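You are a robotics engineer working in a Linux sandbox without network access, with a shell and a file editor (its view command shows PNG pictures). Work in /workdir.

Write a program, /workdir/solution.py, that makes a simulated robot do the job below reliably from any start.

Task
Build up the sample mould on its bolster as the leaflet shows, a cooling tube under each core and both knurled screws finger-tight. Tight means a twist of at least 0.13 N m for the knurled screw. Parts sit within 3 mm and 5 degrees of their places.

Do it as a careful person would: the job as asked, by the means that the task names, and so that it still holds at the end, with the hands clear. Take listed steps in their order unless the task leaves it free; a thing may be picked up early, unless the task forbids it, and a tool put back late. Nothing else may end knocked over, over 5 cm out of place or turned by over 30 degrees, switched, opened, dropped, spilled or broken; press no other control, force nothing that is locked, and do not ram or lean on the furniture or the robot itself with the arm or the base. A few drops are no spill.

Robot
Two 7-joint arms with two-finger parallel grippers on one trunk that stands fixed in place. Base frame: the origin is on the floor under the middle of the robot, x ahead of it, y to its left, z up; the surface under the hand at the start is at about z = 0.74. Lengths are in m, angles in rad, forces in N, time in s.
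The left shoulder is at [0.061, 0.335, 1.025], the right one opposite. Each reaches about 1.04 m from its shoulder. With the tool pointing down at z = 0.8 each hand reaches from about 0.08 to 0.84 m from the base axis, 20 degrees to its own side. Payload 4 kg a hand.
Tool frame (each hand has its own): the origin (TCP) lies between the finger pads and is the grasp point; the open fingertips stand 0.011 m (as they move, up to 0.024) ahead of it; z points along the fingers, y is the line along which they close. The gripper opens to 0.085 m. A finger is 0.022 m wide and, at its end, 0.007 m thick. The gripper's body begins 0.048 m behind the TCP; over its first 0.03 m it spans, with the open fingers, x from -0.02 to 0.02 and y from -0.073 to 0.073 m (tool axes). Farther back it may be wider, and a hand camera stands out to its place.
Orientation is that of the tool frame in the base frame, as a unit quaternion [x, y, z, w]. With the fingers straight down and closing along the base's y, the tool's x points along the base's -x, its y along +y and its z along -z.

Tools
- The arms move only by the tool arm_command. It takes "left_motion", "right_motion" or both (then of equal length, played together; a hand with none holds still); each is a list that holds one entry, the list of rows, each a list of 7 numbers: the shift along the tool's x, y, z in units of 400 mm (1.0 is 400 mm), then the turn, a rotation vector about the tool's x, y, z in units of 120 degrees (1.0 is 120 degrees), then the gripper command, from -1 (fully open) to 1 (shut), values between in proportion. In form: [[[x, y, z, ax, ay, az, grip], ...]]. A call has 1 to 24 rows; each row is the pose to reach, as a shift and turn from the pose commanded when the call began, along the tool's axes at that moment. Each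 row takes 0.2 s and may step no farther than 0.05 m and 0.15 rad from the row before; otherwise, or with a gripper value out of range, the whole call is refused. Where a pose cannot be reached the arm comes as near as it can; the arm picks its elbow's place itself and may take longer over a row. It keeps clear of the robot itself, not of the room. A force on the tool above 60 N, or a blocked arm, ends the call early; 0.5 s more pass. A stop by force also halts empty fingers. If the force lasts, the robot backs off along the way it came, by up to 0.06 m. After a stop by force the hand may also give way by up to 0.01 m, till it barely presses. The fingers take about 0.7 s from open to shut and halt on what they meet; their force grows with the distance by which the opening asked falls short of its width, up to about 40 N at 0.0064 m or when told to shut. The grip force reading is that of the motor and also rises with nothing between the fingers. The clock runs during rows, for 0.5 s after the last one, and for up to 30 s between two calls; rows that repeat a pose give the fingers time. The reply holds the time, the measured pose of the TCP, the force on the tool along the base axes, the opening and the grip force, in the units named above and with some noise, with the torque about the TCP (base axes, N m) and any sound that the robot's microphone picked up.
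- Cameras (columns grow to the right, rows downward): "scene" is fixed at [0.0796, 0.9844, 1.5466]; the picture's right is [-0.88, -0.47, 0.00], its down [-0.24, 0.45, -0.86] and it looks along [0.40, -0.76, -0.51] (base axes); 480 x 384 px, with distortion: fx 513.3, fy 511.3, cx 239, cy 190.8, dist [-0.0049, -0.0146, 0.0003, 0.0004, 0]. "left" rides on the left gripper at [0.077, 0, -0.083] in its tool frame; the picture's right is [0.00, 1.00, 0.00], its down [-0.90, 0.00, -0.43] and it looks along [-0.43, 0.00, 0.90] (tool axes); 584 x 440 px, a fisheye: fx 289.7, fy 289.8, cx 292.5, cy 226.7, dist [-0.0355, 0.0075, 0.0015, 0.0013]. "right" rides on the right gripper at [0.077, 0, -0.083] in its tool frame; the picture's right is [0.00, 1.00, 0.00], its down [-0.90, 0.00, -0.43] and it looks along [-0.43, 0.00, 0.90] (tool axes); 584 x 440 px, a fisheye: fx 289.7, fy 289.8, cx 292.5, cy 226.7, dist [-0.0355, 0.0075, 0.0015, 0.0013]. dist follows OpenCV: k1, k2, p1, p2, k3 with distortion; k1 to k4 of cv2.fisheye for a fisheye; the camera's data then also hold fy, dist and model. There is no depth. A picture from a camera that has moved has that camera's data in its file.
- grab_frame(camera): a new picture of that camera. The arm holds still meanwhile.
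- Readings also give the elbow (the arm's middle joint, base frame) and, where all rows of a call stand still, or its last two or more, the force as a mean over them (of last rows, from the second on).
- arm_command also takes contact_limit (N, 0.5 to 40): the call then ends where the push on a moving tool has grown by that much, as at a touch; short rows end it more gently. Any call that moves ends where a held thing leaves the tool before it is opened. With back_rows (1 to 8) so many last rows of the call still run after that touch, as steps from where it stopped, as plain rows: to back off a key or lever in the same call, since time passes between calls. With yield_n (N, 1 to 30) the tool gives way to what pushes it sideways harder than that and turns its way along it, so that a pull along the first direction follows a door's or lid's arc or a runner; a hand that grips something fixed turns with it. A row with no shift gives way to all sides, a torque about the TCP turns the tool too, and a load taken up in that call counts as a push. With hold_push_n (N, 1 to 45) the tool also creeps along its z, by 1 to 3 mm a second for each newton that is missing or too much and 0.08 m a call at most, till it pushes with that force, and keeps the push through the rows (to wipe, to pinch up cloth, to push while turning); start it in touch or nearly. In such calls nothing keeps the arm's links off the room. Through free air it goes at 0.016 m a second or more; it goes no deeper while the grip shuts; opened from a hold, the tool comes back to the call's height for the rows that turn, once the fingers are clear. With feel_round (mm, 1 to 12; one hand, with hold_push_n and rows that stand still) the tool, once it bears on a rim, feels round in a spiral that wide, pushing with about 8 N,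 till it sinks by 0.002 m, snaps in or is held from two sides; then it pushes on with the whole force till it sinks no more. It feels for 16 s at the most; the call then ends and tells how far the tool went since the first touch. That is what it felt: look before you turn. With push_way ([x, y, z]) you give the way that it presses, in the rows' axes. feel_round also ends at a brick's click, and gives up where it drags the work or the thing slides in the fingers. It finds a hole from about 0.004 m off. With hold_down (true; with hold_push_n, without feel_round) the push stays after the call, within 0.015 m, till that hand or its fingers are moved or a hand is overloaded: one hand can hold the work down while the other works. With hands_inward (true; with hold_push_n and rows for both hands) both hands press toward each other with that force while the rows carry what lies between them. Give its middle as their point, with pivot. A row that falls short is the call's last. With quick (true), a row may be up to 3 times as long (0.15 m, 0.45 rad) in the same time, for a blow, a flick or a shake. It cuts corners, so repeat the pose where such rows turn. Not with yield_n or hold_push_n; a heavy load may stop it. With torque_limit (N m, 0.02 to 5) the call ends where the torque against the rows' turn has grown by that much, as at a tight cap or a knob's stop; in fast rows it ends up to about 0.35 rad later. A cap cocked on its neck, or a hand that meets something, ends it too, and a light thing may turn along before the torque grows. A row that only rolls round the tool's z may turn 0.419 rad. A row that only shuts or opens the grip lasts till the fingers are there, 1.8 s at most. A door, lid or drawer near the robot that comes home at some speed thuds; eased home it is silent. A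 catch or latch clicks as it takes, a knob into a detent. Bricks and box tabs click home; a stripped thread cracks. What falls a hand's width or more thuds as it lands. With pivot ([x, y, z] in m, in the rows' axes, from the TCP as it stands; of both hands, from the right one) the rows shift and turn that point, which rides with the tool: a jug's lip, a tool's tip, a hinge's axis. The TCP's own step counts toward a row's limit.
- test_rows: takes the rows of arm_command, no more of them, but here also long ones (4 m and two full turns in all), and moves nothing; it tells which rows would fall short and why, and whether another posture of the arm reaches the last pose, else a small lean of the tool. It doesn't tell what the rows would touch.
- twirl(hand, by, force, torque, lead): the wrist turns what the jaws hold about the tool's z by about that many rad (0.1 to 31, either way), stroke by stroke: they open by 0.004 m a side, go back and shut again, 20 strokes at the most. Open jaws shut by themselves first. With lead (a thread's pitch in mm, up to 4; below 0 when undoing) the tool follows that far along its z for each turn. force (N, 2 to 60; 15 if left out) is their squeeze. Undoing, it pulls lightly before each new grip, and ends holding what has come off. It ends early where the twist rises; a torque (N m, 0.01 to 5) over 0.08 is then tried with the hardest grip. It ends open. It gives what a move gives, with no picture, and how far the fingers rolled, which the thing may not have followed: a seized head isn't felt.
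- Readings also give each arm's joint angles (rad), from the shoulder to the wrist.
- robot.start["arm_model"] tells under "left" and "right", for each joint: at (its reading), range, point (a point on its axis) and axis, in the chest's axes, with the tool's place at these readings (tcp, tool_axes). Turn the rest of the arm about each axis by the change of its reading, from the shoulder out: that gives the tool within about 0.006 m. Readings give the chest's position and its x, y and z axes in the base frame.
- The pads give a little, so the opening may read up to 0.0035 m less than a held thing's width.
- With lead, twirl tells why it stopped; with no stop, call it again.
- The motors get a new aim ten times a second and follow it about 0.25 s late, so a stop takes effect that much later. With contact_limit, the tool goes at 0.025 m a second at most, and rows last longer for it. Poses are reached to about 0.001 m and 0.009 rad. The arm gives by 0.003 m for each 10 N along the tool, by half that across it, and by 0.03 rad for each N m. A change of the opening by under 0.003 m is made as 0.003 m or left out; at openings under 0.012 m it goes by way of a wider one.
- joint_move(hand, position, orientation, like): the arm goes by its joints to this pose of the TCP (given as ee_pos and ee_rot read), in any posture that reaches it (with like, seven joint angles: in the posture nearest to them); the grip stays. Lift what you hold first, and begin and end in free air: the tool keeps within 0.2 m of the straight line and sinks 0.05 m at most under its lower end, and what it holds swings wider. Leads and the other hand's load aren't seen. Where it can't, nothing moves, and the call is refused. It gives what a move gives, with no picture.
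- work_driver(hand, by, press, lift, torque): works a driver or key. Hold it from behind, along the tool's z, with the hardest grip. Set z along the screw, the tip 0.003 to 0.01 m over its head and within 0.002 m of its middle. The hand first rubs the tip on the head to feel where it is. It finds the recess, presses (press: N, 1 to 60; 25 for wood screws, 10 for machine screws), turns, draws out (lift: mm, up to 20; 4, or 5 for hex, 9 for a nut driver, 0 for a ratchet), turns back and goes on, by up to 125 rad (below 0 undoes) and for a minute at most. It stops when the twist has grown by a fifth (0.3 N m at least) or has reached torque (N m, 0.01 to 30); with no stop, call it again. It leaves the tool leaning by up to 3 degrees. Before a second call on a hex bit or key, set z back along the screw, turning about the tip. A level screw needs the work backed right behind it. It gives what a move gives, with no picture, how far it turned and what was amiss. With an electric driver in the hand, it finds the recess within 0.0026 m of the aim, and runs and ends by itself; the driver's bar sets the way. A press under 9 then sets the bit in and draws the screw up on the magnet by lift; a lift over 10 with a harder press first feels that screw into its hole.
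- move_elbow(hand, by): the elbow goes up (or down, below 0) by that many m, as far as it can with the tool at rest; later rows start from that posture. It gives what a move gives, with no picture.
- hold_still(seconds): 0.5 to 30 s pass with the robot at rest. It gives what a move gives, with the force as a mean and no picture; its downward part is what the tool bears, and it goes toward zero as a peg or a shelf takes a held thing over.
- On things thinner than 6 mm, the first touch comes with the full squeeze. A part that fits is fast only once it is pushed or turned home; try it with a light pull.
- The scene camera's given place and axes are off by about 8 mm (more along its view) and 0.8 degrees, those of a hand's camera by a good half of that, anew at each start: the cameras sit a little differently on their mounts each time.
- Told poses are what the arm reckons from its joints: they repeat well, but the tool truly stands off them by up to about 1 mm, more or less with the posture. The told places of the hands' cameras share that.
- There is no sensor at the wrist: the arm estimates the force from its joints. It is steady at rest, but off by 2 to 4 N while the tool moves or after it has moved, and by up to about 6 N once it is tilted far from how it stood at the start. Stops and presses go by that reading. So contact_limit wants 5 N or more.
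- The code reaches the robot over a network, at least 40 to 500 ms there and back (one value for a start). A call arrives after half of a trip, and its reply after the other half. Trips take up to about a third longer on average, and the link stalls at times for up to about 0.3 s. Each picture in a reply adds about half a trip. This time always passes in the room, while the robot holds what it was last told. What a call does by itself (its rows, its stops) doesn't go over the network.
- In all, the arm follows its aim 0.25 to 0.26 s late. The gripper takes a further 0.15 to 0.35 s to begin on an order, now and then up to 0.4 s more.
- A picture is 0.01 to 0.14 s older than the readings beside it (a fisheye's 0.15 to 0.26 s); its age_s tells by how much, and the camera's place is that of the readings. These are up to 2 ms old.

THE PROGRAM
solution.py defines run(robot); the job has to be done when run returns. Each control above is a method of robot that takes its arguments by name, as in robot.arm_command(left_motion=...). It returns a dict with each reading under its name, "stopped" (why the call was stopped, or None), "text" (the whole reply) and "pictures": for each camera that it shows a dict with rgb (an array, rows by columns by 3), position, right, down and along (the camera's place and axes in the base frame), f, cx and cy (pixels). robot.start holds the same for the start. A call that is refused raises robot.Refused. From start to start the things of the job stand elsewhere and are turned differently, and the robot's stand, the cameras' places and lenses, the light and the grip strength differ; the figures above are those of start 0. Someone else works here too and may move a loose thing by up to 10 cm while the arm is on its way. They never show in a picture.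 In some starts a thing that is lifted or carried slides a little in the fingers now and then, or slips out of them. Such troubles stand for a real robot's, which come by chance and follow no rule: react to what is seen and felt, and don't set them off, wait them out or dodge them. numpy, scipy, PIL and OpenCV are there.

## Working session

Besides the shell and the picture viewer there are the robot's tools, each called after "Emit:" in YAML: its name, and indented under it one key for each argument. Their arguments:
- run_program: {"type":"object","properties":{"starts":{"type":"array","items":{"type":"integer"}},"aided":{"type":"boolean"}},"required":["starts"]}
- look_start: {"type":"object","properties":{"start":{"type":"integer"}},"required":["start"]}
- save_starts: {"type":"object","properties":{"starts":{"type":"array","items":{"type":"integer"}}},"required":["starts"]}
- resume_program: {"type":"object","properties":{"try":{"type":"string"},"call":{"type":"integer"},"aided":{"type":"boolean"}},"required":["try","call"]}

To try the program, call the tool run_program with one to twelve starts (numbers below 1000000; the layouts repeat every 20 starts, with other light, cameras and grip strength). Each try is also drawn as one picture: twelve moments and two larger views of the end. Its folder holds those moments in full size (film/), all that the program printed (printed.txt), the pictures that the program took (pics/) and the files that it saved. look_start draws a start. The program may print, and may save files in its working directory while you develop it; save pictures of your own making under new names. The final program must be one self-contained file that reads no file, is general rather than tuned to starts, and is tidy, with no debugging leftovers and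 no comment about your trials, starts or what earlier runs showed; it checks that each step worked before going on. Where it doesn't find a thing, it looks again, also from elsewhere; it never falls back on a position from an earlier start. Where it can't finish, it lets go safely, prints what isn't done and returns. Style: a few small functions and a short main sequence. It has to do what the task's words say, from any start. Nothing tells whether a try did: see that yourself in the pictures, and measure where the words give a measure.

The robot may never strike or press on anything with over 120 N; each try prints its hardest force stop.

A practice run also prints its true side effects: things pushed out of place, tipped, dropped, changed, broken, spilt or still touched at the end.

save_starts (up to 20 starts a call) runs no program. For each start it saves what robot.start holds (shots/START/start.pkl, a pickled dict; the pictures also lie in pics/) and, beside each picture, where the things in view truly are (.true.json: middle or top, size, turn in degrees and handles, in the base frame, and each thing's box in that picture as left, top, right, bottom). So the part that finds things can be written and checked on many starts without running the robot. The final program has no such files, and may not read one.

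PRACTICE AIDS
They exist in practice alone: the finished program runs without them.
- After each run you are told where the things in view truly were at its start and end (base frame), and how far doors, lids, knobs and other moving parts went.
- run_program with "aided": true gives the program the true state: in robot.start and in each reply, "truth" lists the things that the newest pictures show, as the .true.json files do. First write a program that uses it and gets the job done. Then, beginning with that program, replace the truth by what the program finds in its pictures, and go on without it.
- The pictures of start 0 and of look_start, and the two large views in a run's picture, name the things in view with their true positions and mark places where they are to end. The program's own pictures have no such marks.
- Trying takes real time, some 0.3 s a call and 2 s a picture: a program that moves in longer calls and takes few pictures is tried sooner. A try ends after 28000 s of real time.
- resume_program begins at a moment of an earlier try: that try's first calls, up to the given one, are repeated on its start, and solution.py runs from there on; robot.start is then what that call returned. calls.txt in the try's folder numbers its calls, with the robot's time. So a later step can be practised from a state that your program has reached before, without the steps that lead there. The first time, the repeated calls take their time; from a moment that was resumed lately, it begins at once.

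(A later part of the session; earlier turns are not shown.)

```bash
cd /workdir && cmp solution.py runs/028_start415/solution.py && echo same && N=8 S=220 HI=.5 python sheet.py chk028.png 028_start417:.62,.08 028_start418:.52,-.07 028_start421:.57,-.02 028_start424:.52,-.07; for s in 415 417 418 421 424; do echo == $s; grep -n -i twirl runs/028_start$s/calls.txt | tr '\n' ' '; echo; done
```

```text
same
028_start417 26
028_start418 23
028_start421 22
028_start424 26
== 415
520:520 1119.4 s twirl 527:527 1189.9 s twirl 543:543 1275.2 s twirl 551:551 1338.2 s twirl 
== 417
711:711 1508.0 s twirl 719:719 1595.0 s twirl 735:735 1689.8 s twirl 744:744 1757.2 s twirl 
== 418
685:685 1404.0 s twirl 693:693 1498.9 s twirl 700:700 1522.7 s twirl 716:716 1606.5 s twirl 725:725 1692.1 s twirl 732:732 1737.7 s twirl 
== 421
564:564 1243.5 s twirl 571:571 1321.0 s twirl 578:578 1387.3 s twirl 594:594 1474.0 s twirl 602:602 1546.9 s twirl 
== 424
733:733 1579.9 s twirl 741:741 1650.1 s twirl 757:757 1738.2 s twirl 766:766 1803.5 s twirl 
```

View /workdir/chk028.png

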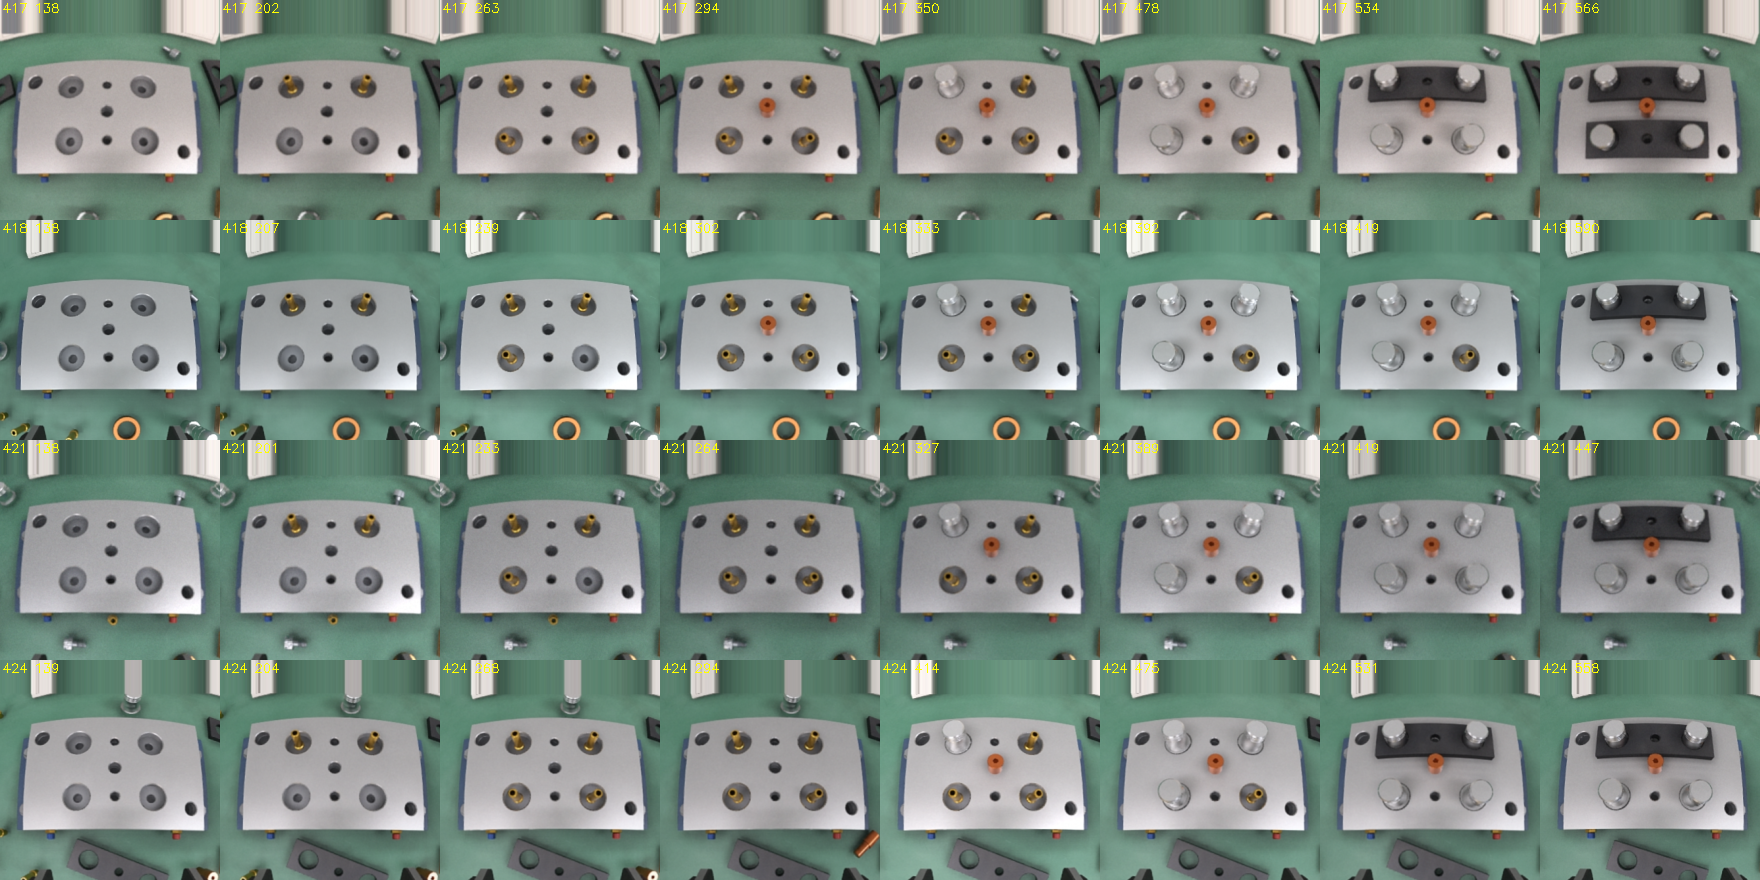

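View /workdir/runs/028_start415/film.png

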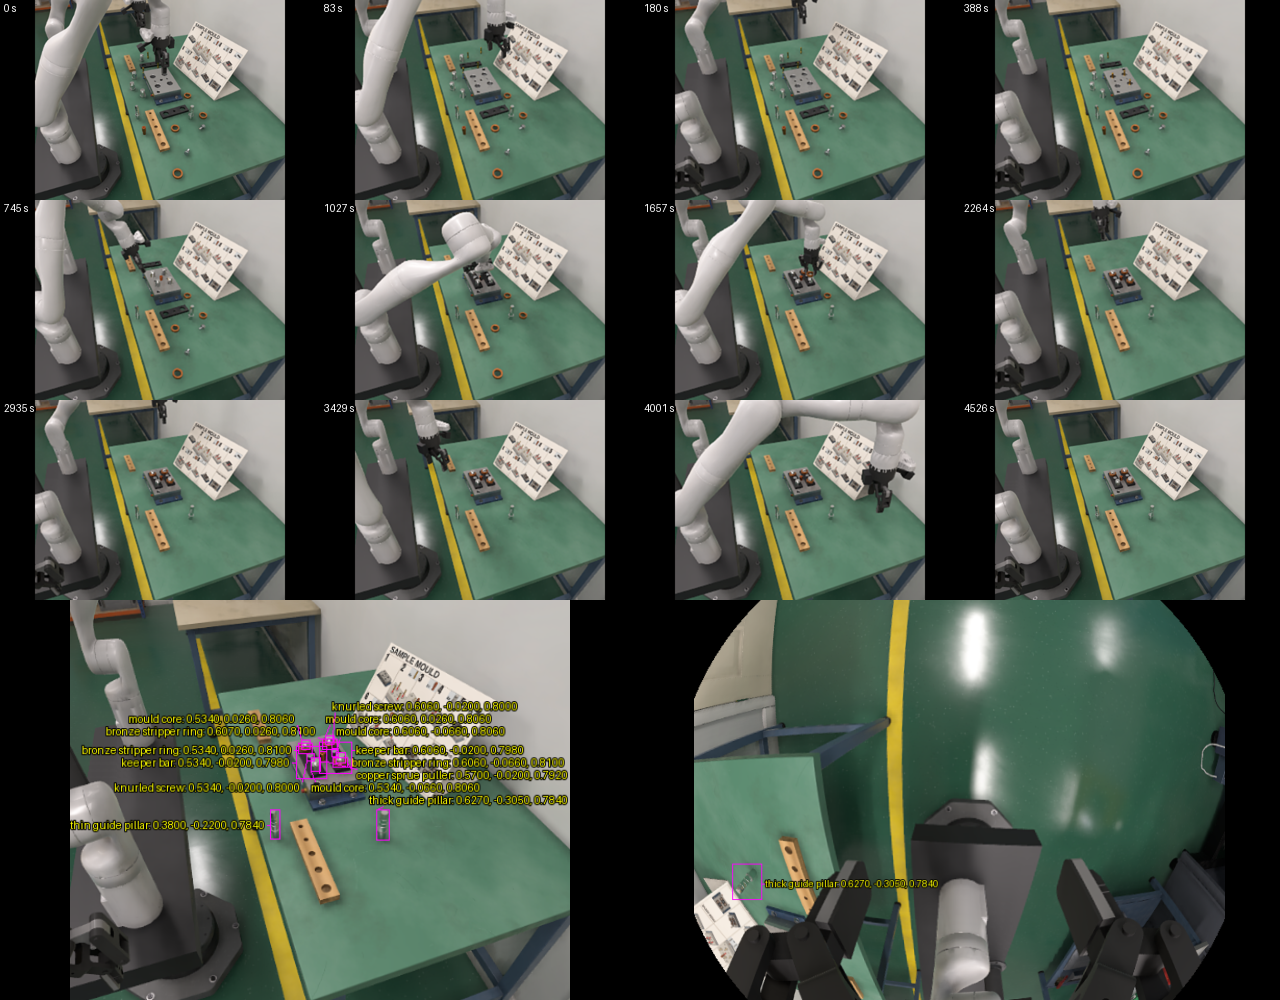

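```bash
cd /workdir && sed -n 552,720p runs/028_start415/calls.txt | awk '{printf "%s:%s %s | ", $1,$2,substr($4,1,5)}'; echo; ls runs/028_start415/pics | grep png | awk -F_ '$1>=590 && $1<=780' | sort -n | tr '\n' ' '; echo; grep -n "^def hover" -A22 solution.py; grep -n "^def travel" -A60 solution.py
```

```text
552:1339.4 arm_c | 553:1340.7 arm_c | 554:1342.3 arm_c | 555:1346.5 joint | 556:1347.6 hold_ | 557:1347.8 grab_ | 558:1350.8 joint | 559:1351.9 hold_ | 560:1352.1 grab_ | 561:1355.0 joint | 562:1356.2 hold_ | 563:1356.3 grab_ | 564:1362.1 joint | 565:1363.3 hold_ | 566:1363.4 grab_ | 567:1365.3 joint | 568:1366.4 hold_ | 569:1366.6 grab_ | 570:1370.5 arm_c | 571:1372.2 joint | 572:1377.6 arm_c | 573:1379.4 arm_c | 574:1381.3 arm_c | 575:1382.9 hold_ | 576:1384.5 arm_c | 577:1385.4 arm_c | 578:1387.2 arm_c | 579:1391.1 joint | 580:1392.3 hold_ | 581:1392.5 grab_ | 582:1395.4 joint | 583:1396.6 hold_ | 584:1396.8 grab_ | 585:1399.7 joint | 586:1400.9 hold_ | 587:1401.0 grab_ | 588:1404.7 joint | 589:1405.8 hold_ | 590:1406.0 grab_ | 591:1408.2 joint | 592:1409.4 hold_ | 593:1409.5 grab_ | 594:1411.6 joint | 595:1412.8 hold_ | 596:1413.0 grab_ | 597:1415.1 joint | 598:1416.2 hold_ | 599:1416.4 grab_ | 600:1418.2 joint | 601:1419.4 hold_ | 602:1419.5 grab_ | 603:1421.4 joint | 604:1422.5 hold_ | 605:1422.7 grab_ | 606:1425.4 joint | 607:1426.6 hold_ | 608:1426.7 grab_ | 609:1428.4 joint | 610:1429.6 hold_ | 611:1429.7 grab_ | 612:1432.1 joint | 613:1433.3 hold_ | 614:1433.5 grab_ | 615:1438.9 joint | 616:1442.5 joint | 617:1443.7 hold_ | 618:1443.8 grab_ | 619:1446.0 joint | 620:1447.2 hold_ | 621:1447.4 grab_ | 622:1449.4 joint | 623:1450.6 hold_ | 624:1450.7 grab_ | 625:1452.8 joint | 626:1454.0 hold_ | 627:1454.2 grab_ | 628:1456.1 joint | 629:1457.3 hold_ | 630:1457.4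 grab_ | 631:1459.5 joint | 632:1460.6 hold_ | 633:1460.8 grab_ | 634:1463.4 joint | 635:1464.6 hold_ | 636:1464.8 grab_ | 637:1466.4 joint | 638:1467.6 hold_ | 639:1467.8 grab_ | 640:1470.3 joint | 641:1471.5 hold_ | 642:1471.7 grab_ | 643:1484.2 joint | 644:1487.7 joint | 645:1488.9 hold_ | 646:1489.0 grab_ | 647:1491.3 joint | 648:1492.5 hold_ | 649:1492.7 grab_ | 650:1494.8 joint | 651:1495.9 hold_ | 652:1496.1 grab_ | 653:1498.8 joint | 654:1500.0 hold_ | 655:1500.1 grab_ | 656:1502.1 joint | 657:1503.3 hold_ | 658:1503.4 grab_ | 659:1505.3 joint | 660:1506.5 hold_ | 661:1506.7 grab_ | 662:1509.2 joint | 663:1510.3 hold_ | 664:1510.5 grab_ | 665:1512.9 joint | 666:1514.1 hold_ | 667:1514.2 grab_ | 668:1515.9 joint | 669:1517.1 hold_ | 670:1517.2 grab_ | 671:1523.8 joint | 672:1527.1 joint | 673:1528.2 hold_ | 674:1528.4 grab_ | 675:1530.7 joint | 676:1531.9 hold_ | 677:1532.1 grab_ | 678:1534.2 joint | 679:1535.4 hold_ | 680:1535.6 grab_ | 681:1537.6 joint | 682:1538.7 hold_ | 683:1538.9 grab_ | 684:1540.9 joint | 685:1542.0 hold_ | 686:1542.2 grab_ | 687:1544.1 joint | 688:1545.2 hold_ | 689:1545.4 grab_ | 690:1547.9 joint | 691:1549.1 hold_ | 692:1549.2 grab_ | 693:1550.9 joint | 694:1552.1 hold_ | 695:1552.2 grab_ | 696:1554.6 joint | 697:1555.8 hold_ | 698:1556.0 grab_ | 699:1574.5 joint | 700:1579.1 joint | 701:1580.3 hold_ | 702:1580.4 grab_ | 703:1582.2 joint | 704:1583.4 hold_ | 705:1583.6 grab_ | 706:1587.3 arm_c | 707:1589.0 joint | 708:1594.5 arm_c | 709:1596.4 arm_c | 710:1598.3 arm_c | 711:1598.6 test_ | 712:1603.8 arm_c | 713:1604.7 arm_c | 714:1608.0 arm_c | 715:1611.2 arm_c | 716:1612.2 arm_c | 717:1613.5 arm_c | 718:1614.8 arm_c | 719:1616.2 arm_c | 720:1620.9 joint | 
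592_right.png 595_right.png 615_right.png 618_right.png 621_right.png 624_right.png 627_right.png 639_right.png 642_right.png 645_right.png 648_right.png 651_right.png 654_right.png 658_right.png 661_right.png 664_right.png 667_right.png 670_right.png 673_right.png 677_left.png 680_left.png 683_left.png 686_left.png 689_left.png 692_left.png 695_left.png 698_left.png 701_left.png 705_right.png 709_right.png 712_right.png 715_right.png 718_right.png 721_right.png 724_right.png 727_right.png 730_right.png 734_left.png 737_left.png 740_left.png 743_left.png 746_left.png 749_left.png 752_left.png 755_left.png 758_left.png 763_right.png 766_right.png 
1136:def hover(bench, arm, pose):
1137-    """The pose raised until hand and load are over everything, and leaning if the arm is too short."""
1138-    pose = pose.raised(max(0, bench.ceiling() - pose.apply(arm.shape())[:, 2].min()))
1139-    if arm.posture(pose) is None:
1140-        return Pose(pose.p, turned(-.07 * rot_z(arm.azimuth(pose.p))[:, 1]) @ pose.R)
1141-    return pose
1142-
1143-
1144-def clearest(bench, arm, goal, way_by):
1145-    """The least detour, up and toward the shoulder, that keeps the hand clear on its way to the goal."""
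1146-    if arm.posture(goal) is None:
1147-        raise Refusal('a pose is out of reach')
1148-    shape, solids, rooms = arm.shape(), bench.solids(), []
1149-    detours = np.outer((0, .03, .07, .13, .22), arm.inward((arm.pose.p + goal.p) / 2))
1150-    for detour in detours:
1151-        rooms.append(min((clearances(pose.apply(shape), solids, 1).min() for pose in way_by(detour)), default=-1))
1152-        if rooms[-1] > .009:
1153-            break
1154-    if max(rooms) < 0:
1155-        raise Refusal('something is in the way')
1156-    return detours[np.argmax(rooms)]
1157-
1158-
1210:def travel(bench, arm, goal):
1211-    """Takes the hand to the goal; a load is carried gently wherever the arm can do so."""
1212-    for way in (glide, swing, vault, glide) if arm.load else (swing, vault, glide):
1213-        with suppress(Refusal):
1214-            return way(bench, arm, goal)
1215-    raise Refusal('the arm found no clear way')
1216-
1217-
1218-def park(bench, arm):
1219-    pose = Pose(arm.shoulder + rot_z(1.5 * arm.sign) @ (.33, 0, .05), facing(1.5 * arm.sign))
1220-    if np.linalg.norm(arm.pose.p - pose.p) > .02:
1221-        travel(bench, arm, pose)
1222-
1223-
1224-def make_way(bench, arm):
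1225-    park(bench, bench.other(arm))
1226-
1227-
1228-def vantage(bench, arm, eye, headings, tilts):
1229-    """A clear pose of the tool that brings its camera to the eye or a little above it; None if there is none."""
1230-    for R in (facing(heading, np.radians(tilt)) for heading, tilt in product(headings, tilts)):
1231-        pose = hover(bench, arm, Pose(eye - R @ LENS, R))
1232-        if arm.posture(pose) is not None and clearances(pose.apply(arm.shape()), bench.solids(), 1).min() > .012:
1233-            return pose
1234-
1235-
1236-def look_from(bench, arm, poses):
1237-    make_way(bench, arm)
1238-    views = []
1239-    for pose in filter(None, poses):
1240-        travel(bench, arm, pose)
1241-        views.append(arm.look(pose))
1242-    return [view.classify(bench.bolster) for view in views] if bench.bolster is not None else views
1243-
1244-
1245-def look_again(bench, earlier):
1246-    """Views from the places from which the earlier ones were taken."""
1247-    return [view for old in earlier for view in look_from(bench, old.arm, [old.stand])]
1248-
1249-
1250-def look_down(bench, arm, eyes):
1251-    """Views from those of the places to which the arm can bring its camera."""
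1252-    poses = [vantage(bench, arm, eye, arm.azimuth(eye) + TURNS, (5, 15, 25, 35, 45)) for eye in eyes]
1253-    return look_from(bench, arm, poses)
1254-
1255-
1256-def look_at(bench, arm, point, headings, slants, height=.14):
1257-    """Close views of the point from places over it (ahead, left); by this arm and these headings if they will do."""
1258-    height, best = max(height, bench.ceiling() + .095 - point[2]), (arm, [])
1259-    for arm in (arm, bench.other(arm)):
1260-        for heading in (*headings, *arm.azimuth(point) + TURNS):
1261-            poses = [vantage(bench, arm, point + height * rot_z(heading) @ (ahead, left, 1), [heading],
1262-                             np.arange(max(0, -55 * ahead), 50, 12)) for ahead, left in slants]
1263-            if all(poses):
1264-                return look_from(bench, arm, poses)
1265-            best = max(best, (arm, list(filter(None, poses))), key=lambda way: len(way[1]))
1266-    if len(best[1]) < 2:
1267-        raise Refusal('a place cannot be looked at')
1268-    return look_from(bench, *best)
1269-
1270-
```

```bash
cd /workdir && cat src/p4_arm.py
```

```text
# ------------------------------------------------------------------ the arms

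UPPER, FORE, HAND = .4208, .3143, .3095         # links, from the shoulder to the TCP
LIMITS = np.array([3.05, 2.19, 3.05, 2.53, 3.05, 2.04, 3.05])
LENS = np.array([.077, 0, -.083])
OPEN, PAD = .085, .011                          # widest opening, half width of a finger


class Trouble(Exception):
    """A step did not go as planned."""


class Refusal(Trouble):
    """The robot would not do a move."""


def facing(heading, tilt=0.):
    """Tool axes: fingers down, camera toward the heading, and the fingers leaning that way by tilt."""
    return rot_z(heading) @ rot_y(-tilt) @ np.diag([1., -1, -1])


def fingertip(opening):
    """How far the fingertips stand ahead of the TCP."""
    return np.sqrt(.0575 ** 2 - (.037 - (OPEN - opening) / 2) ** 2) - .033


@cache
def hand_shape(width, opening):
    """Points all over the hand, in the tool frame, as its fingers go between two openings."""
    inner, outer, tip = width / 2 / MM, opening / 2 / MM, fingertip(min(width, opening)) / MM
    boxes = [(5, -11, 11, inner, outer + 7.7, tip - 7, tip), (6, -11, 11, inner, outer + 13.5, tip - 39, tip - 7),
             (10, -15, 15, inner, outer + 33, tip - 50, tip - 39), (12, -20, 20, inner, outer + 42, -48, tip - 50),
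             (12, -20, 20, 0, 75, -95, -48), (12, -55, -32, 0, 17, -117, -78),
             (12, 40, 98, 0, 25, -112, -78), (12, 37, 82, 0, 45, -155, -135)]
    half = [rot_z(a) @ (40 if z > -200 else 47, 0, z) for z in range(-95, -310, -16) for a in np.linspace(0, np.pi, 9)]
    for step, *ends in boxes:
        ends = np.reshape(ends, (3, 2))
        points = np.array(list(product(*[np.linspace(a, b, int((b - a) / step) + 2) for a, b in ends])))
        half.extend(points[np.isclose(points[..., None], ends).any((1, 2))])
    return np.vstack([half, np.multiply(half, (1, -1, 1))]) * MM


class Arm:
    def __init__(self, robot, side):
        self.robot, self.side, self.sign = robot, side, 1 if side == 'left' else -1
        self.shoulder = np.array([.06, .33 * self.sign, 1.025])
        self.senses = np.array([-self.sign, 1, self.sign, 1, self.sign, 1, self.sign])
        self.mount, self.bias = np.zeros(6), np.zeros(3)     # errors of its camera and of its reckoning
        self.opening, self.load, self.failures = OPEN, None, []
        self.read(robot.start)

    def read(self, reply):
        """Takes in the readings of a reply, and tells why the call was stopped, if it was."""
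        position, rotation, self.joints, self.width = (
            np.array(reply[f'{self.side}_{key}']) for key in ('ee_pos', 'ee_rot', 'joint angles', 'grip_width'))
        self.pose = Pose(position, Rotation.from_quat(rotation).as_matrix())
        return reply['stopped']

    def call(self, tool, **arguments):
        try:
            return self.read(getattr(self.robot, tool)(**arguments))
        except self.robot.Refused as refusal:
            raise Refusal(refusal) from None

    def azimuth(self, point):
        return bearing(point - self.shoulder)

    def inward(self, point):
        """The way from the point up and toward the shoulder."""
        return UP + .6 * unit(self.shoulder - point)

    def posture(self, pose):
        """Joint angles, with the elbow up, that put the tool there; None if it is out of reach."""
        wrist = pose.p - HAND * pose.R[:, 2] - self.shoulder
        d = np.linalg.norm(wrist)
        if not .25 < d < .73:
            return None
        bend = np.arccos((d * d - UPPER ** 2 - FORE ** 2) / (2 * UPPER * FORE))
        lean = np.arccos(wrist[2] / d) - np.arccos((UPPER ** 2 + d * d - FORE ** 2) / (2 * UPPER * d))
        M = (rot_z(bearing(wrist)) @ rot_y(lean + bend)).T @ pose.R @ rot_z(np.pi)
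        side = 1 if M[0, 2] > 0 else -1
        roll, pitch = bearing(side * M[:, 2]), side * np.arccos(np.clip(M[2, 2], -1, 1))
        spin = bearing(((rot_z(roll) @ rot_y(pitch)).T @ M)[:, 0])
        joints = np.array([bearing(wrist), lean, 0, bend, roll, pitch, spin])
        return joints * self.senses if (abs(joints) < LIMITS - .06).all() else None

    def forward(self, joints):
        a = joints * self.senses
        upper = rot_z(a[0]) @ rot_y(a[1])
        fore = upper @ rot_z(a[2]) @ rot_y(a[3])
        hand = fore @ rot_z(a[4]) @ rot_y(a[5]) @ rot_z(a[6] + np.pi)
        return Pose(self.shoulder + UPPER * upper[:, 2] + FORE * fore[:, 2] + HAND * hand[:, 2], hand)

    def strain(self, pose):
        """How awkward it is for this arm to work at the pose and to rise from it; failures there count too."""
        postures = [self.posture(pose), self.posture(pose.raised(.12))]
        if any(joints is None for joints in postures):
            return np.inf
        swing, _, _, bend, roll, pitch, spin = np.transpose(postures)
        failures = sum(np.linalg.norm(old.p - pose.p) < .03 and np.vdot(old.R, pose.R) > 2.88 for old in self.failures)
        return (.015 * spin[0] ** 2 + .1 * ramp(swing[0], .3, 1.3) + .3 * ramp(bend.min(), .7, .2)
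                + .3 * ramp(abs(pitch).min(), .4, 0) + .6 * ramp(abs(roll).max(), .9, 1.5) + .3 * failures)

    def shape(self):
        """Points all over the hand and what it holds, in the tool frame."""
        if self.load is None:
            return hand_shape(self.opening, self.opening)
        return np.vstack([hand_shape(float(self.width), float(self.width)), self.load.hull()])

    def jump(self, pose):
        """Goes to the pose by the joints."""
        return self.call('joint_move', hand=self.side, position=pose.p.tolist(), like=self.posture(pose).tolist(),
                         orientation=Rotation.from_matrix(pose.R).as_quat().tolist())

    def motion(self, poses):
        moves = [self.pose.inverse() @ pose for pose in poses]
        rows = [[*move.p / .4, *turn_of(move.R) / np.radians(120), 1 - 2 * self.opening / OPEN] for move in moves]
        return {self.side + '_motion': [np.array(rows).tolist()]}

    def can_follow(self, poses):
        return f'{self.side} hand would fall short' not in self.robot.test_rows(**self.motion(poses))

    def follow(self, poses, **options):
        """Goes through the poses, one a row, unless it is stopped."""
        for first in range(0, len(poses), 24):
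            if stopped := self.call('arm_command', **self.motion(poses[first:first + 24]), **options):
                return stopped

    def slide(self, pose, step=.02, **options):
        """Goes to the pose in a straight line, in rows of about that step."""
        move = self.pose.inverse() @ pose
        count = int(np.clip(np.linalg.norm(move.p) / step + 1, 1, 24))
        return self.follow([self.pose @ Pose(move.p * share, turned(turn_of(move.R) * share))
                            for share in np.arange(1, count + 1) / count], **options)

    def grip(self, opening):
        self.opening = float(opening)
        self.slide(self.pose)

    def look(self, stand):
        """A view from where the hand has been sent."""
        self.call('hold_still', seconds=.5)
        view = View(self.robot.grab_frame(camera=self.side)['pictures'][self.side], self.mount)
        view.arm, view.stand = self, stand
        return view
```

```bash
cd /workdir && cp solution.py solution_v5.py && cp -r src src_v5 && python - <<'E'
import cv2,json,numpy as np
t=[]
for k in ('592_right','595_right','639_right','642_right','645_right','648_right'):
    im=cv2.imread(f'runs/028_start415/pics/{k}.png'); c=json.load(open(f'runs/028_start415/pics/{k}.json'))
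    cv2.putText(im,k+' '+str(c['position']),(5,20),0,.55,(0,255,255),1); t.append(im)
cv2.imwrite('chk415.png',np.vstack([np.hstack(t[:3]),np.hstack(t[3:])]))
E
cat src/z_test.py | head -60; cat src/z_drop.py; sed -n 1158,1210p solution.py; grep -n "def ceiling" -A8 solution.py
```

```text
import pickle as _pk
_st=_pk.loads(b"\x80\x04\x95R\x0e\x00\x00\x00\x00\x00\x00}\x94(\x8c\x07bolster\x94\x8c\x16numpy._core.multiarray\x94\x8c\x0c_reconstruct\x94\x93\x94\x8c\x05numpy\x94\x8c\x07ndarray\x94\x93\x94K\x00\x85\x94C\x01b\x94\x87\x94R\x94(K\x01K\x03\x85\x94h\x05\x8c\x05dtype\x94\x93\x94\x8c\x02f8\x94\x89\x88\x87\x94R\x94(K\x03\x8c\x01<\x94NNNJ\xff\xff\xff\xffJ\xff\xff\xff\xffK\x00t\x94b\x89C\x18\x91\xfc\x80t\xbc\xd5\xe3?h\\\xa8\xb4X\xb6\xb4?\xa5oe\xc5\x88\x907?\x94t\x94b\x8c\x07leaflet\x94h\x04h\x07K\x00\x85\x94h\t\x87\x94R\x94(K\x01K\x03\x85\x94h\x11\x89C\x18~\x98jx\xd3\xac\xe9?\x04\xa4\xa0\xde7\xcd\xb4?9\x9dR\xa2F\xdf\xa1\xbf\x94t\x94b\x8c\x05racks\x94]\x94((h\x02\x8c\x06scalar\x94\x93\x94h\x0e\x8c\x02f8\x94\x89\x88\x87\x94R\x94(K\x03h\x12NNNJ\xff\xff\xff\xffJ\xff\xff\xff\xffK\x00t\x94bC\x08\x1aM\xe5\x8e4\xd7\xdf?\x94\x86\x94R\x94h h#C\x08\xe6\xb8o\xe3IL\xd8?\x94\x86\x94R\x94h h#C\x08M'\xc6WU\x81\x8f?\x94\x86\x94R\x94h h#C\x08\xbf\x9f\x1a/9\xdf\x96?\x94\x86\x94R\x94h h#C\x08\x9e\xef\xa7\xc6\x8b\x9c\xb8?\x94\x86\x94R\x94K\x00G?\xe8Z\x1c\xac\x081't\x94(h h#C\x08\xf5Fd\xf9\xd0\xe4\xdf?\x94\x86\x94R\x94h h#C\x08`\x157\x12\xbb\xa0\xcb\xbf\x94\x86\x94R\x94h h#C\x08\x18-DT\xfb!\xf9?\x94\x86\x94R\x94h h#C\x08\xb4\xc8v\xbe\x9f\x1a\xbf?\x94\x86\x94R\x94h h#C\x08\x02+\x87\x16\xd9\xce\x97?\x94\x86\x94R\x94K\x00G?\xe8Z\x1c\xac\x081't\x94e\x8c\x05loose\x94]\x94(\x8c\x04ring\x94h\x04h\x07K\x00\x85\x94h\t\x87\x94R\x94(K\x01K\x03\x85\x94h\x11\x89C\x18\xf3`)\xdf\x04V\xe3?\x81]Q\x03\xc9X\xd3\xbf\xaeG\xe1z\x14\xae\xe7?\x94t\x94bh\x04h\x07K\x00\x85\x94h\t\x87\x94R\x94(K\x01K\x03K\x03\x86\x94h\x11\x89CH\x00\x00\x00\x00\x00\x00\xf0?\x00\x00\x00\x00\x00\x00\x00\x00\x00\x00\x00\x00\x00\x00\x00\x00\x00\x00\x00\x00\x00\x00\x00\x00\x00\x00\x00\x00\x00\x00\xf0?\x00\x00\x00\x00\x00\x00\x00\x00\x00\x00\x00\x00\x00\x00\x00\x00\x00\x00\x00\x00\x00\x00\x00\x00\x00\x00\x00\x00\x00\x00\xf0?\x94t\x94b\x87\x94hGh\x04h\x07K\x00\x85\x94h\t\x87\x94R\x94(K\x01K\x03\x85\x94h\x11\x89C\x18\x15\x02\x8c\x7f\xcd\x1f\xe8?\xa7\xc7\x9ek\x00\xdd\xd0\xbf\xaeG\xe1z\x14\xae\xe7?\x94t\x94bh\x04h\x07K\x00\x85\x94h\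t\x87\x94R\x94(K\x01K\x03K\x03\x86\x94h\x11\x89CH\x00\x00\x00\x00\x00\x00\xf0?\x00\x00\x00\x00\x00\x00\x00\x00\x00\x00\x00\x00\x00\x00\x00\x00\x00\x00\x00\x00\x00\x00\x00\x00\x00\x00\x00\x00\x00\x00\xf0?\x00\x00\x00\x00\x00\x00\x00\x00\x00\x00\x00\x00\x00\x00\x00\x00\x00\x00\x00\x00\x00\x00\x00\x00\x00\x00\x00\x00\x00\x00\xf0?\x94t\x94b\x87\x94hGh\x04h\x07K\x00\x85\x94h\t\x87\x94R\x94(K\x01K\x03\x85\x94h\x11\x89C\x18\x94`\xef\x1f6\x92\xe6?\xb8Qu\x15\xd1L\xd9\xbf\xaeG\xe1z\x14\xae\xe7?\x94t\x94bh\x04h\x07K\x00\x85\x94h\t\x87\x94R\x94(K\x01K\x03K\x03\x86\x94h\x11\x89CH\x00\x00\x00\x00\x00\x00\xf0?\x00\x00\x00\x00\x00\x00\x00\x00\x00\x00\x00\x00\x00\x00\x00\x00\x00\x00\x00\x00\x00\x00\x00\x00\x00\x00\x00\x00\x00\x00\xf0?\x00\x00\x00\x00\x00\x00\x00\x00\x00\x00\x00\x00\x00\x00\x00\x00\x00\x00\x00\x00\x00\x00\x00\x00\x00\x00\x00\x00\x00\x00\xf0?\x94t\x94b\x87\x94hGh\x04h\x07K\x00\x85\x94h\t\x87\x94R\x94(K\x01K\x03\x85\x94h\x11\x89C\x18\xb0F\xfb\xdaH\xb5\xdd?z\xd3\x15kQ4|\xbf\xaeG\xe1z\x14\xae\xe7?\x94t\x94bh\x04h\x07K\x00\x85\x94h\t\x87\x94R\x94(K\x01K\x03K\x03\x86\x94h\x11\x89CH\x00\x00\x00\x00\x00\x00\xf0?\x00\x00\x00\x00\x00\x00\x00\x00\x00\x00\x00\x00\x00\x00\x00\x00\x00\x00\x00\x00\x00\x00\x00\x00\x00\x00\x00\x00\x00\x00\xf0?\x00\x00\x00\x00\x00\x00\x00\x00\x00\x00\x00\x00\x00\x00\x00\x00\x00\x00\x00\x00\x00\x00\x00\x00\x00\x00\x00\x00\x00\x00\xf0?\x94t\x94b\x87\x94\x8c\x04thin\x94h\x04h\x07K\x00\x85\x94h\t\x87\x94R\x94(K\x01K\x03\x85\x94h\x11\x89C\x18\x82?\x0e\t\xb6\xcd\xe1?'\xaf@e\xb2\xa7\xca\xbf\xaeG\xe1z\x14\xae\xe7?\x94t\x94bh\x04h\x07K\x00\x85\x94h\t\x87\x94R\x94(K\x01K\x03K\x03\x86\x94h\x11\x89CH\x00\x00\x00\x00\x00\x00\xf0?\x00\x00\x00\x00\x00\x00\x00\x00\x00\x00\x00\x00\x00\x00\x00\x00\x00\x00\x00\x00\x00\x00\x00\x00\x00\x00\x00\x00\x00\x00\xf0?\x00\x00\x00\x00\x00\x00\x00\x00\x00\x00\x00\x00\x00\x00\x00\x00\x00\x00\x00\x00\x00\x00\x00\x00\x00\x00\x00\x00\x00\x00\xf0?\x94t\x94b\x87\x94\x8c\x05thick\x94h\x04h\x07K\x00\x85\x94h\t\x87\x94R\x94(K\x01K\x03\x85\x94h\x11\x89C\x18Z\xb3S\xad\xf2\x00\xe6?V?>XZ\x10\xce\xbf\xaeG\xe1z\x14\xae\xe7?\x94t\x94bh\x04h\x07K\x00\x85\x94h\t\x87\x94R\x94(K\x01K\x03K\x03\x86\x94h\x11\x89CH\x00\x00\x00\x00\x00\x00\xf0?\x00\x00\x00\x00\x00\x00\x00\x00\x00\x00\x00\x00\x00\x00\x00\x00\x00\x00\x00\x00\x00\x00\x00\x00\x00\x00\x00\x00\x00\x00\xf0?\x00\x00\x00\x00\x00\x00\x00\x00\x00\x00\x00\x00\x00\x00\x00\x00\x00\x00\x00\x00\x0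0\x00\x00\x00\x00\x00\x00\x00\x00\x00\xf0?\x94t\x94b\x87\x94\x8c\x05screw\x94h\x04h\x07K\x00\x85\x94h\t\x87\x94R\x94(K\x01K\x03\x85\x94h\x11\x89C\x18~\xc2\xe8\xc4\xc0\xf3\xe4?\xbf\x10/}\x99e\xd4?\x00\x00\x00\x00\x00\x00\xe8?\x94t\x94bh\x04h\x07K\x00\x85\x94h\t\x87\x94R\x94(K\x01K\x03K\x03\x86\x94h\x11\x89CHp\xa4\xd7\xdf\x86s\x90<\xec\xef6\t\xcf,\xd7\xbf\x1b\xd2U\xa1\r\xd4\xed\xbf\x02\x0022D\x90y<\x1b\xd2U\xa1\r\xd4\xed?\xec\xef6\t\xcf,\xd7\xbf\x00\x00\x00\x00\x00\x00\xf0?\x00\x00\x00\x00\x00\x00\x00\x00\x07\\\x143&\xa6\x91<\x94t\x94b\x87\x94e\x8c\x06seated\x94]\x94(\x8c\x04tube\x94h\x04h\x07K\x00\x85\x94h\t\x87\x94R\x94(K\x01K\x03\x85\x94h\x11\x89C\x18\xca:2<\x83\xfc\xe4?I\x14\xab\xe1\xec>\xc0?\xfa~j\xbct\x93\xe8?\x94t\x94bh\x04h\x07K\x00\x85\x94h\t\x87\x94R\x94(K\x01K\x03K\x03\x86\x94h\x11\x89CH\xd8\x8e\xe0\xbc\x88\x907\xbf,]K\xdd\xff\xff\xef\xbf\x00\x00\x00\x00\x00\x00\x00\x00,]K\xdd\xff\xff\xef?\xd8\x8e\xe0\xbc\x88\x907\xbf\x00\x00\x00\x00\x00\x00\x00\x00\x00\x00\x00\x00\x00\x00\x00\x00\x00\x00\x00\x00\x00\x00\x00\x00\x00\x00\x00\x00\x00\x00\xf0?\x94t\x94b\x87\x94h\xa8h\x04h\x07K\x00\x85\x94h\t\x87\x94R\x94(K\x01K\x03\x85\x94h\x11\x89C\x18\xa3\x08\xfa\x9b\xc8\xfc\xe4?\x9c\xb7K\xfb\x13\xe1\xa1?\xfa~j\xbct\x93\xe8?\x94t\x94bh\x04h\x07K\x00\x85\x94h\t\x87\x94R\x94(K\x01K\x03K\x03\x86\x94h\x11\x89CH\xd8\x8e\xe0\xbc\x88\x907\xbf,]K\xdd\xff\xff\xef\xbf\x00\x00\x00\x00\x00\x00\x00\x00,]K\xdd\xff\xff\xef?\xd8\x8e\xe0\xbc\x88\x907\xbf\x00\x00\x00\x00\x00\x00\x00\x00\x00\x00\x00\x00\x00\x00\x00\x00\x00\x00\x00\x00\x00\x00\x00\x00\x00\x00\x00\x00\x00\x00\xf0?\x94t\x94b\x87\x94h\xa8h\x04h\x07K\x00\x85\x94h\t\x87\x94R\x94(K\x01K\x03\x85\x94h\x11\x89C\x18\x7f\xf0\x07M\xb0\xae\xe2?\x81n\xd5\xb5\x13>\xc0?\xfa~j\xbct\x93\xe8?\x94t\x94bh\x04h\x07K\x00\x85\x94h\t\x87\x94R\x94(K\x01K\x03K\x03\x86\x94h\x11\x89CH\xd8\x8e\xe0\xbc\x88\x907\xbf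,]K\xdd\xff\xff\xef\xbf\x00\x00\x00\x00\x00\x00\x00\x00,]K\xdd\xff\xff\xef?\xd8\x8e\xe0\xbc\x88\x907\xbf\x00\x00\x00\x00\x00\x00\x00\x00\x00\x00\x00\x00\x00\x00\x00\x00\x00\x00\x00\x00\x00\x00\x00\x00\x00\x00\x00\x00\x00\x00\xf0?\x94t\x94b\x87\x94h\xa8h\x04h\x07K\x00\x85\x94h\t\x87\x94R\x94(K\x01K\x03\x85\x94h\x11\x89C\x18X\xbe\xcf\xac\xf5\xae\xe2?| \xf5K\xaf\xdd\xa1?\xfa~j\xbct\x93\xe8?\x94t\x94bh\x04h\x07K\x00\x85\x94h\t\x87\x94R\x94(K\x01K\x03K\x03\x86\x94h\x11\x89CH\xd8\x8e\xe0\xbc\x88\x907\xbf,]K\xdd\xff\xff\xef\xbf\x00\x00\x00\x00\x00\x00\x00\x00,]K\xdd\xff\xff\xef?\xd8\x8e\xe0\xbc\x88\x907\xbf\x00\x00\x00\x00\x00\x00\x00\x00\x00\x00\x00\x00\x00\x00\x00\x00\x00\x00\x00\x00\x00\x00\x00\x00\x00\x00\x00\x00\x00\x00\xf0?\x94t\x94b\x87\x94\x8c\x06puller\x94h\x04h\x07K\x00\x85\x94h\t\x87\x94R\x94(K\x01K\x03\x85\x94h\x11\x89C\x18\x91\xfc\x80t\xbc\xd5\xe3?h\\\xa8\xb4X\xb6\xb4?\xfa~j\xbct\x93\xe8?\x94t\x94bh\x04h\x07K\x00\x85\x94h\t\x87\x94R\x94(K\x01K\x03K\x03\x86\x94h\x11\x89CH\xd8\x8e\xe0\xbc\x88\x907\xbf,]K\xdd\xff\xff\xef\xbf\x00\x00\x00\x00\x00\x00\x00\x00,]K\xdd\xff\xff\xef?\xd8\x8e\xe0\xbc\x88\x907\xbf\x00\x00\x00\x00\x00\x00\x00\x00\x00\x00\x00\x00\x00\x00\x00\x00\x00\x00\x00\x00\x00\x00\x00\x00\x00\x00\x00\x00\x00\x00\xf0?\x94t\x94b\x87\x94\x8c\x04core\x94h\x04h\x07K\x00\x85\x94h\t\x87\x94R\x94(K\x01K\x03\x85\x94h\x11\x89C\x18\xca:2<\x83\xfc\xe4?I\x14\xab\xe1\xec>\xc0?\xf6(\\\x8f\xc2\xf5\xe8?\x94t\x94bh\x04h\x07K\x00\x85\x94h\t\x87\x94R\x94(K\x01K\x03K\x03\x86\x94h\x11\x89CH\xd8\x8e\xe0\xbc\x88\x907\xbf,]K\xdd\xff\xff\xef\xbf\x00\x00\x00\x00\x00\x00\x00\x00,]K\xdd\xff\xff\xef?\xd8\x8e\xe0\xbc\x88\x907\xbf\x00\x00\x00\x00\x00\x00\x00\x00\x00\x00\x00\x00\x00\x00\x00\x00\x00\x00\x00\x00\x00\x00\x00\x00\x00\x00\x00\x00\x00\x00\xf0?\x94t\x94b\x87\x94h\xebh\x04h\x07K\x00\x85\x94h\t\x87\x94R\x94(K\x01K\x03\x85\x94h\x11\x89C\x18\xa3\x08\xfa\x9b\xc8\xfc\xe4?\x9c\xb7K\xfb\x13\xe1\xa1?\xf6(\\\x8f\xc2\xf5\xe8?\x94t\x94bh\x04h\x07K\x00\x85\x94h\t\x87\x94R\x94(K\x01K\x03K\x03\x86\x94h\x11\x89CH\xd8\x8e\xe0\xbc\x88\x907\xbf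,]K\xdd\xff\xff\xef\xbf\x00\x00\x00\x00\x00\x00\x00\x00,]K\xdd\xff\xff\xef?\xd8\x8e\xe0\xbc\x88\x907\xbf\x00\x00\x00\x00\x00\x00\x00\x00\x00\x00\x00\x00\x00\x00\x00\x00\x00\x00\x00\x00\x00\x00\x00\x00\x00\x00\x00\x00\x00\x00\xf0?\x94t\x94b\x87\x94h\xebh\x04h\x07K\x00\x85\x94h\t\x87\x94R\x94(K\x01K\x03\x85\x94h\x11\x89C\x18\x7f\xf0\x07M\xb0\xae\xe2?\x81n\xd5\xb5\x13>\xc0?\xf6(\\\x8f\xc2\xf5\xe8?\x94t\x94bh\x04h\x07K\x00\x85\x94h\t\x87\x94R\x94(K\x01K\x03K\x03\x86\x94h\x11\x89CH\xd8\x8e\xe0\xbc\x88\x907\xbf,]K\xdd\xff\xff\xef\xbf\x00\x00\x00\x00\x00\x00\x00\x00,]K\xdd\xff\xff\xef?\xd8\x8e\xe0\xbc\x88\x907\xbf\x00\x00\x00\x00\x00\x00\x00\x00\x00\x00\x00\x00\x00\x00\x00\x00\x00\x00\x00\x00\x00\x00\x00\x00\x00\x00\x00\x00\x00\x00\xf0?\x94t\x94b\x87\x94h\xebh\x04h\x07K\x00\x85\x94h\t\x87\x94R\x94(K\x01K\x03\x85\x94h\x11\x89C\x18X\xbe\xcf\xac\xf5\xae\xe2?| \xf5K\xaf\xdd\xa1?\xf6(\\\x8f\xc2\xf5\xe8?\x94t\x94bh\x04h\x07K\x00\x85\x94h\t\x87\x94R\x94(K\x01K\x03K\x03\x86\x94h\x11\x89CH\xd8\x8e\xe0\xbc\x88\x907\xbf,]K\xdd\xff\xff\xef\xbf\x00\x00\x00\x00\x00\x00\x00\x00,]K\xdd\xff\xff\xef?\xd8\x8e\xe0\xbc\x88\x907\xbf\x00\x00\x00\x00\x00\x00\x00\x00\x00\x00\x00\x00\x00\x00\x00\x00\x00\x00\x00\x00\x00\x00\x00\x00\x00\x00\x00\x00\x00\x00\xf0?\x94t\x94b\x87\x94\x8c\x06keeper\x94h\x04h\x07K\x00\x85\x94h\t\x87\x94R\x94(K\x01K\x03\x85\x94h\x11\x89C\x18\xb6!\x16\xec\xa5\xfc\xe4?0\x02~\xe01\xb7\xb4?\xf2\xd2Mb\x10X\xe9?\x94t\x94bh\x04h\x07K\x00\x85\x94h\t\x87\x94R\x94(K\x01K\x03K\x03\x86\x94h\x11\x89CH\xd8\x8e\xe0\xbc\x88\x907\xbf,]K\xdd\xff\xff\xef\xbf\x00\x00\x00\x00\x00\x00\x00\x00,]K\xdd\xff\xff\xef?\xd8\x8e\xe0\xbc\x88\x907\xbf\x00\x00\x00\x00\x00\x00\x00\x00\x00\x00\x00\x00\x00\x00\x00\x00\x00\x00\x00\x00\x00\x00\x00\x00\x00\x00\x00\x00\x00\x00\xf0?\x94t\x94b\x87\x94j \x01\x00\x00h\x04h\x07K\x00\x85\x94h\t\x87\x94R\x94(K\x01K\x03\x85\x94h\x11\x89C\x18l\xd7\xeb\xfc\xd2\xae\xe2?\xa0\xb6\xd2\x88\x7f\xb5\xb4?\xf2\xd2Mb\x10X\xe9?\x94t\x94bh\x04h\x07K\x00\x85\x94h\t\x87\x94R\x94(K\x01K\x03K\x03\x86\x94h\x11\x89CH\xd8\x8e\xe0\xbc\x88\x907\xbf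,]K\xdd\xff\xff\xef\xbf\x00\x00\x00\x00\x00\x00\x00\x00,]K\xdd\xff\xff\xef?\xd8\x8e\xe0\xbc\x88\x907\xbf\x00\x00\x00\x00\x00\x00\x00\x00\x00\x00\x00\x00\x00\x00\x00\x00\x00\x00\x00\x00\x00\x00\x00\x00\x00\x00\x00\x00\x00\x00\xf0?\x94t\x94b\x87\x94h\x98h\x04h\x07K\x00\x85\x94h\t\x87\x94R\x94(K\x01K\x03\x85\x94h\x11\x89C\x18\xb6!\x16\xec\xa5\xfc\xe4?0\x02~\xe01\xb7\xb4?H\xe1z\x14\xaeG\xe9?\x94t\x94bh\x04h\x07K\x00\x85\x94h\t\x87\x94R\x94(K\x01K\x03K\x03\x86\x94h\x11\x89CH\xd8\x8e\xe0\xbc\x88\x907\xbf,]K\xdd\xff\xff\xef\xbf\x00\x00\x00\x00\x00\x00\x00\x00,]K\xdd\xff\xff\xef?\xd8\x8e\xe0\xbc\x88\x907\xbf\x00\x00\x00\x00\x00\x00\x00\x00\x00\x00\x00\x00\x00\x00\x00\x00\x00\x00\x00\x00\x00\x00\x00\x00\x00\x00\x00\x00\x00\x00\xf0?\x94t\x94b\x87\x94eu.")
def _run(robot):
    B=Bench(robot); B.bolster,B.leaflet,B.racks=_st['bolster'],_st['leaflet'],_st['racks']
    B.loose,B.seated=([Part(t[0],Pose(t[1],t[2])) for t in _st[k]] for k in ('loose','seated'))
    look_at_bolster(B); _print([a.joints.round(2) for a in B.arms])


_rng = None
def _hook(f, name, kw):
    global _rng
    key = next((k for k in kw if k.endswith('_motion')), None)
    if _S.get('drop') is None or not key or name == 'test_rows': return f(**kw)
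    rows = kw[key][0]
    if _S['drop'] >= len(rows): _S['drop'] -= len(rows); return f(**kw)
    k = min(_S.pop('drop'), 17); rows = [list(r) for r in rows[:k + 3]]; rows += [list(rows[-1]) for _ in range(k + 5 - len(rows))]
    for r in rows[k:]: r[6] = max(-1., 1 - 2 * (_S['width'] + .008) / OPEN)
    r = f(**dict(kw, **{key: [rows]})); r = f(**{key: [[[0.] * 6 + [1.]]]}); L('FORCED DROP', _r(r[key.split('_')[0] + '_ee_pos'], d=0))
    return dict(r, stopped='forced drop')
_S['hook'] = _hook
_carry0 = glide
def glide(bench, arm, goal):
    global _rng
    _rng = _rng or np.random.default_rng(int(bench.bolster[0] * 1e7))
    if arm.load is not None and _rng.random() < _ODDS:
        far = np.linalg.norm(goal.p - arm.pose.p) / .02 + 3
        _S.update(drop=int(far * _rng.random() ** .7), width=float(arm.width))
    try: _carry0(bench, arm, goal)
    finally: _S.pop('drop', None)
_ODDS = .3

def glide(bench, arm, goal):
    """Goes to the goal gently and nearly straight, the wrist turning the way that it can."""
    def split(pose, joints):
        lean = Rotation.align_vectors(pose.R[:, 2], -UP)[0].as_rotvec()
        heading, spin = bearing(turned(-lean) @ pose.R[:, 0]) - arm.azimuth(pose.p), -joints[6] * arm.senses[6]
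        return np.r_[pose.p, lean, spin + (heading - spin + np.pi) % (2 * np.pi) - np.pi]

    def course(detour, count=24):
        points = np.linspace(split(arm.pose, arm.joints), split(goal, arm.posture(goal)), count + 1)
        points[:, :3] += np.outer(np.sin(np.linspace(0, np.pi, count + 1)), detour)
        return [hover(bench, arm, Pose(x[:3], turned(x[3:6]) @ facing(x[6] + arm.azimuth(x[:3])))) for x in points[1:]]

    detour = clearest(bench, arm, goal, course)
    if not arm.can_follow(course(detour)):
        raise Refusal('the arm cannot go there straight')
    steps = [a.inverse() @ b for a, b in pairwise(course(detour))]
    pace = max(max(np.linalg.norm(step.p) / .02, np.linalg.norm(turn_of(step.R)) / .075) for step in steps)
    if stopped := arm.follow(course(detour, int(24 * pace) + 3)):
        raise Trouble(stopped)
    if abs(goal.apply(arm.shape()) - arm.pose.apply(arm.shape())).max() > .012:
        raise Refusal('the arm fell short')


def swing(bench, arm, goal, roll=1.5):
    """Goes to the goal by the joints, unless upper arm and forearm would have to roll farther than that."""
    def halts(detour):
        midway = arm.forward((arm.joints + arm.posture(goal)) / 2)
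        return [Pose(midway.p + detour, midway.R), goal] if detour.any() else [goal]

    def course(detour):
        joints = [arm.joints] + [arm.posture(pose) for pose in halts(detour)]
        legs = pairwise(joints) if all(angles is not None for angles in joints) else []
        return [arm.forward(angles) for a, b in legs
                for angles in np.linspace(a, b, int(abs(b - a).max() / .1) + 6)[1:-1]]

    detour = clearest(bench, arm, goal, course)
    if abs(arm.posture(goal) - arm.joints)[[2, 4]].sum() > roll:
        raise Refusal('the way is hard to foresee')
    for pose in halts(detour):
        if stopped := arm.jump(pose):
            raise Trouble(stopped)


def vault(bench, arm, goal):
    """Goes to the goal by way of a high place, where the arm has room to take its usual posture."""
    heading = arm.azimuth(arm.pose.p)
    arm.slide(Pose(arm.pose.p + .1 * arm.inward(arm.pose.p), arm.pose.R))
    for pose in (Pose(arm.shoulder + .45 * rot_z(heading)[:, 0], facing(heading)), goal):
        swing(bench, arm, pose, roll=np.inf)


def travel(bench, arm, goal):
1069:    def ceiling(self):
1070-        """A height that is safely over all but the leaflet, even if a lost part stands on the bolster."""
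1071-        tops = [part.hull()[:, 2].max() for part in self.loose + self.seated]
1072-        return max([DECK] + tops + [DECK + KINDS[name].height for name in self.lost()]) + .018
1073-
1074-    def free_seats(self, name):
1075-        seats = [standing(name, placed(self.bolster, xy, 0), self.bolster[2] + np.pi / 2, DECK + KINDS[name].home)
1076-                 for xy in KINDS[name].seats]
1077-        taken = [part.middle for part in self.seated if part.name == name]
```

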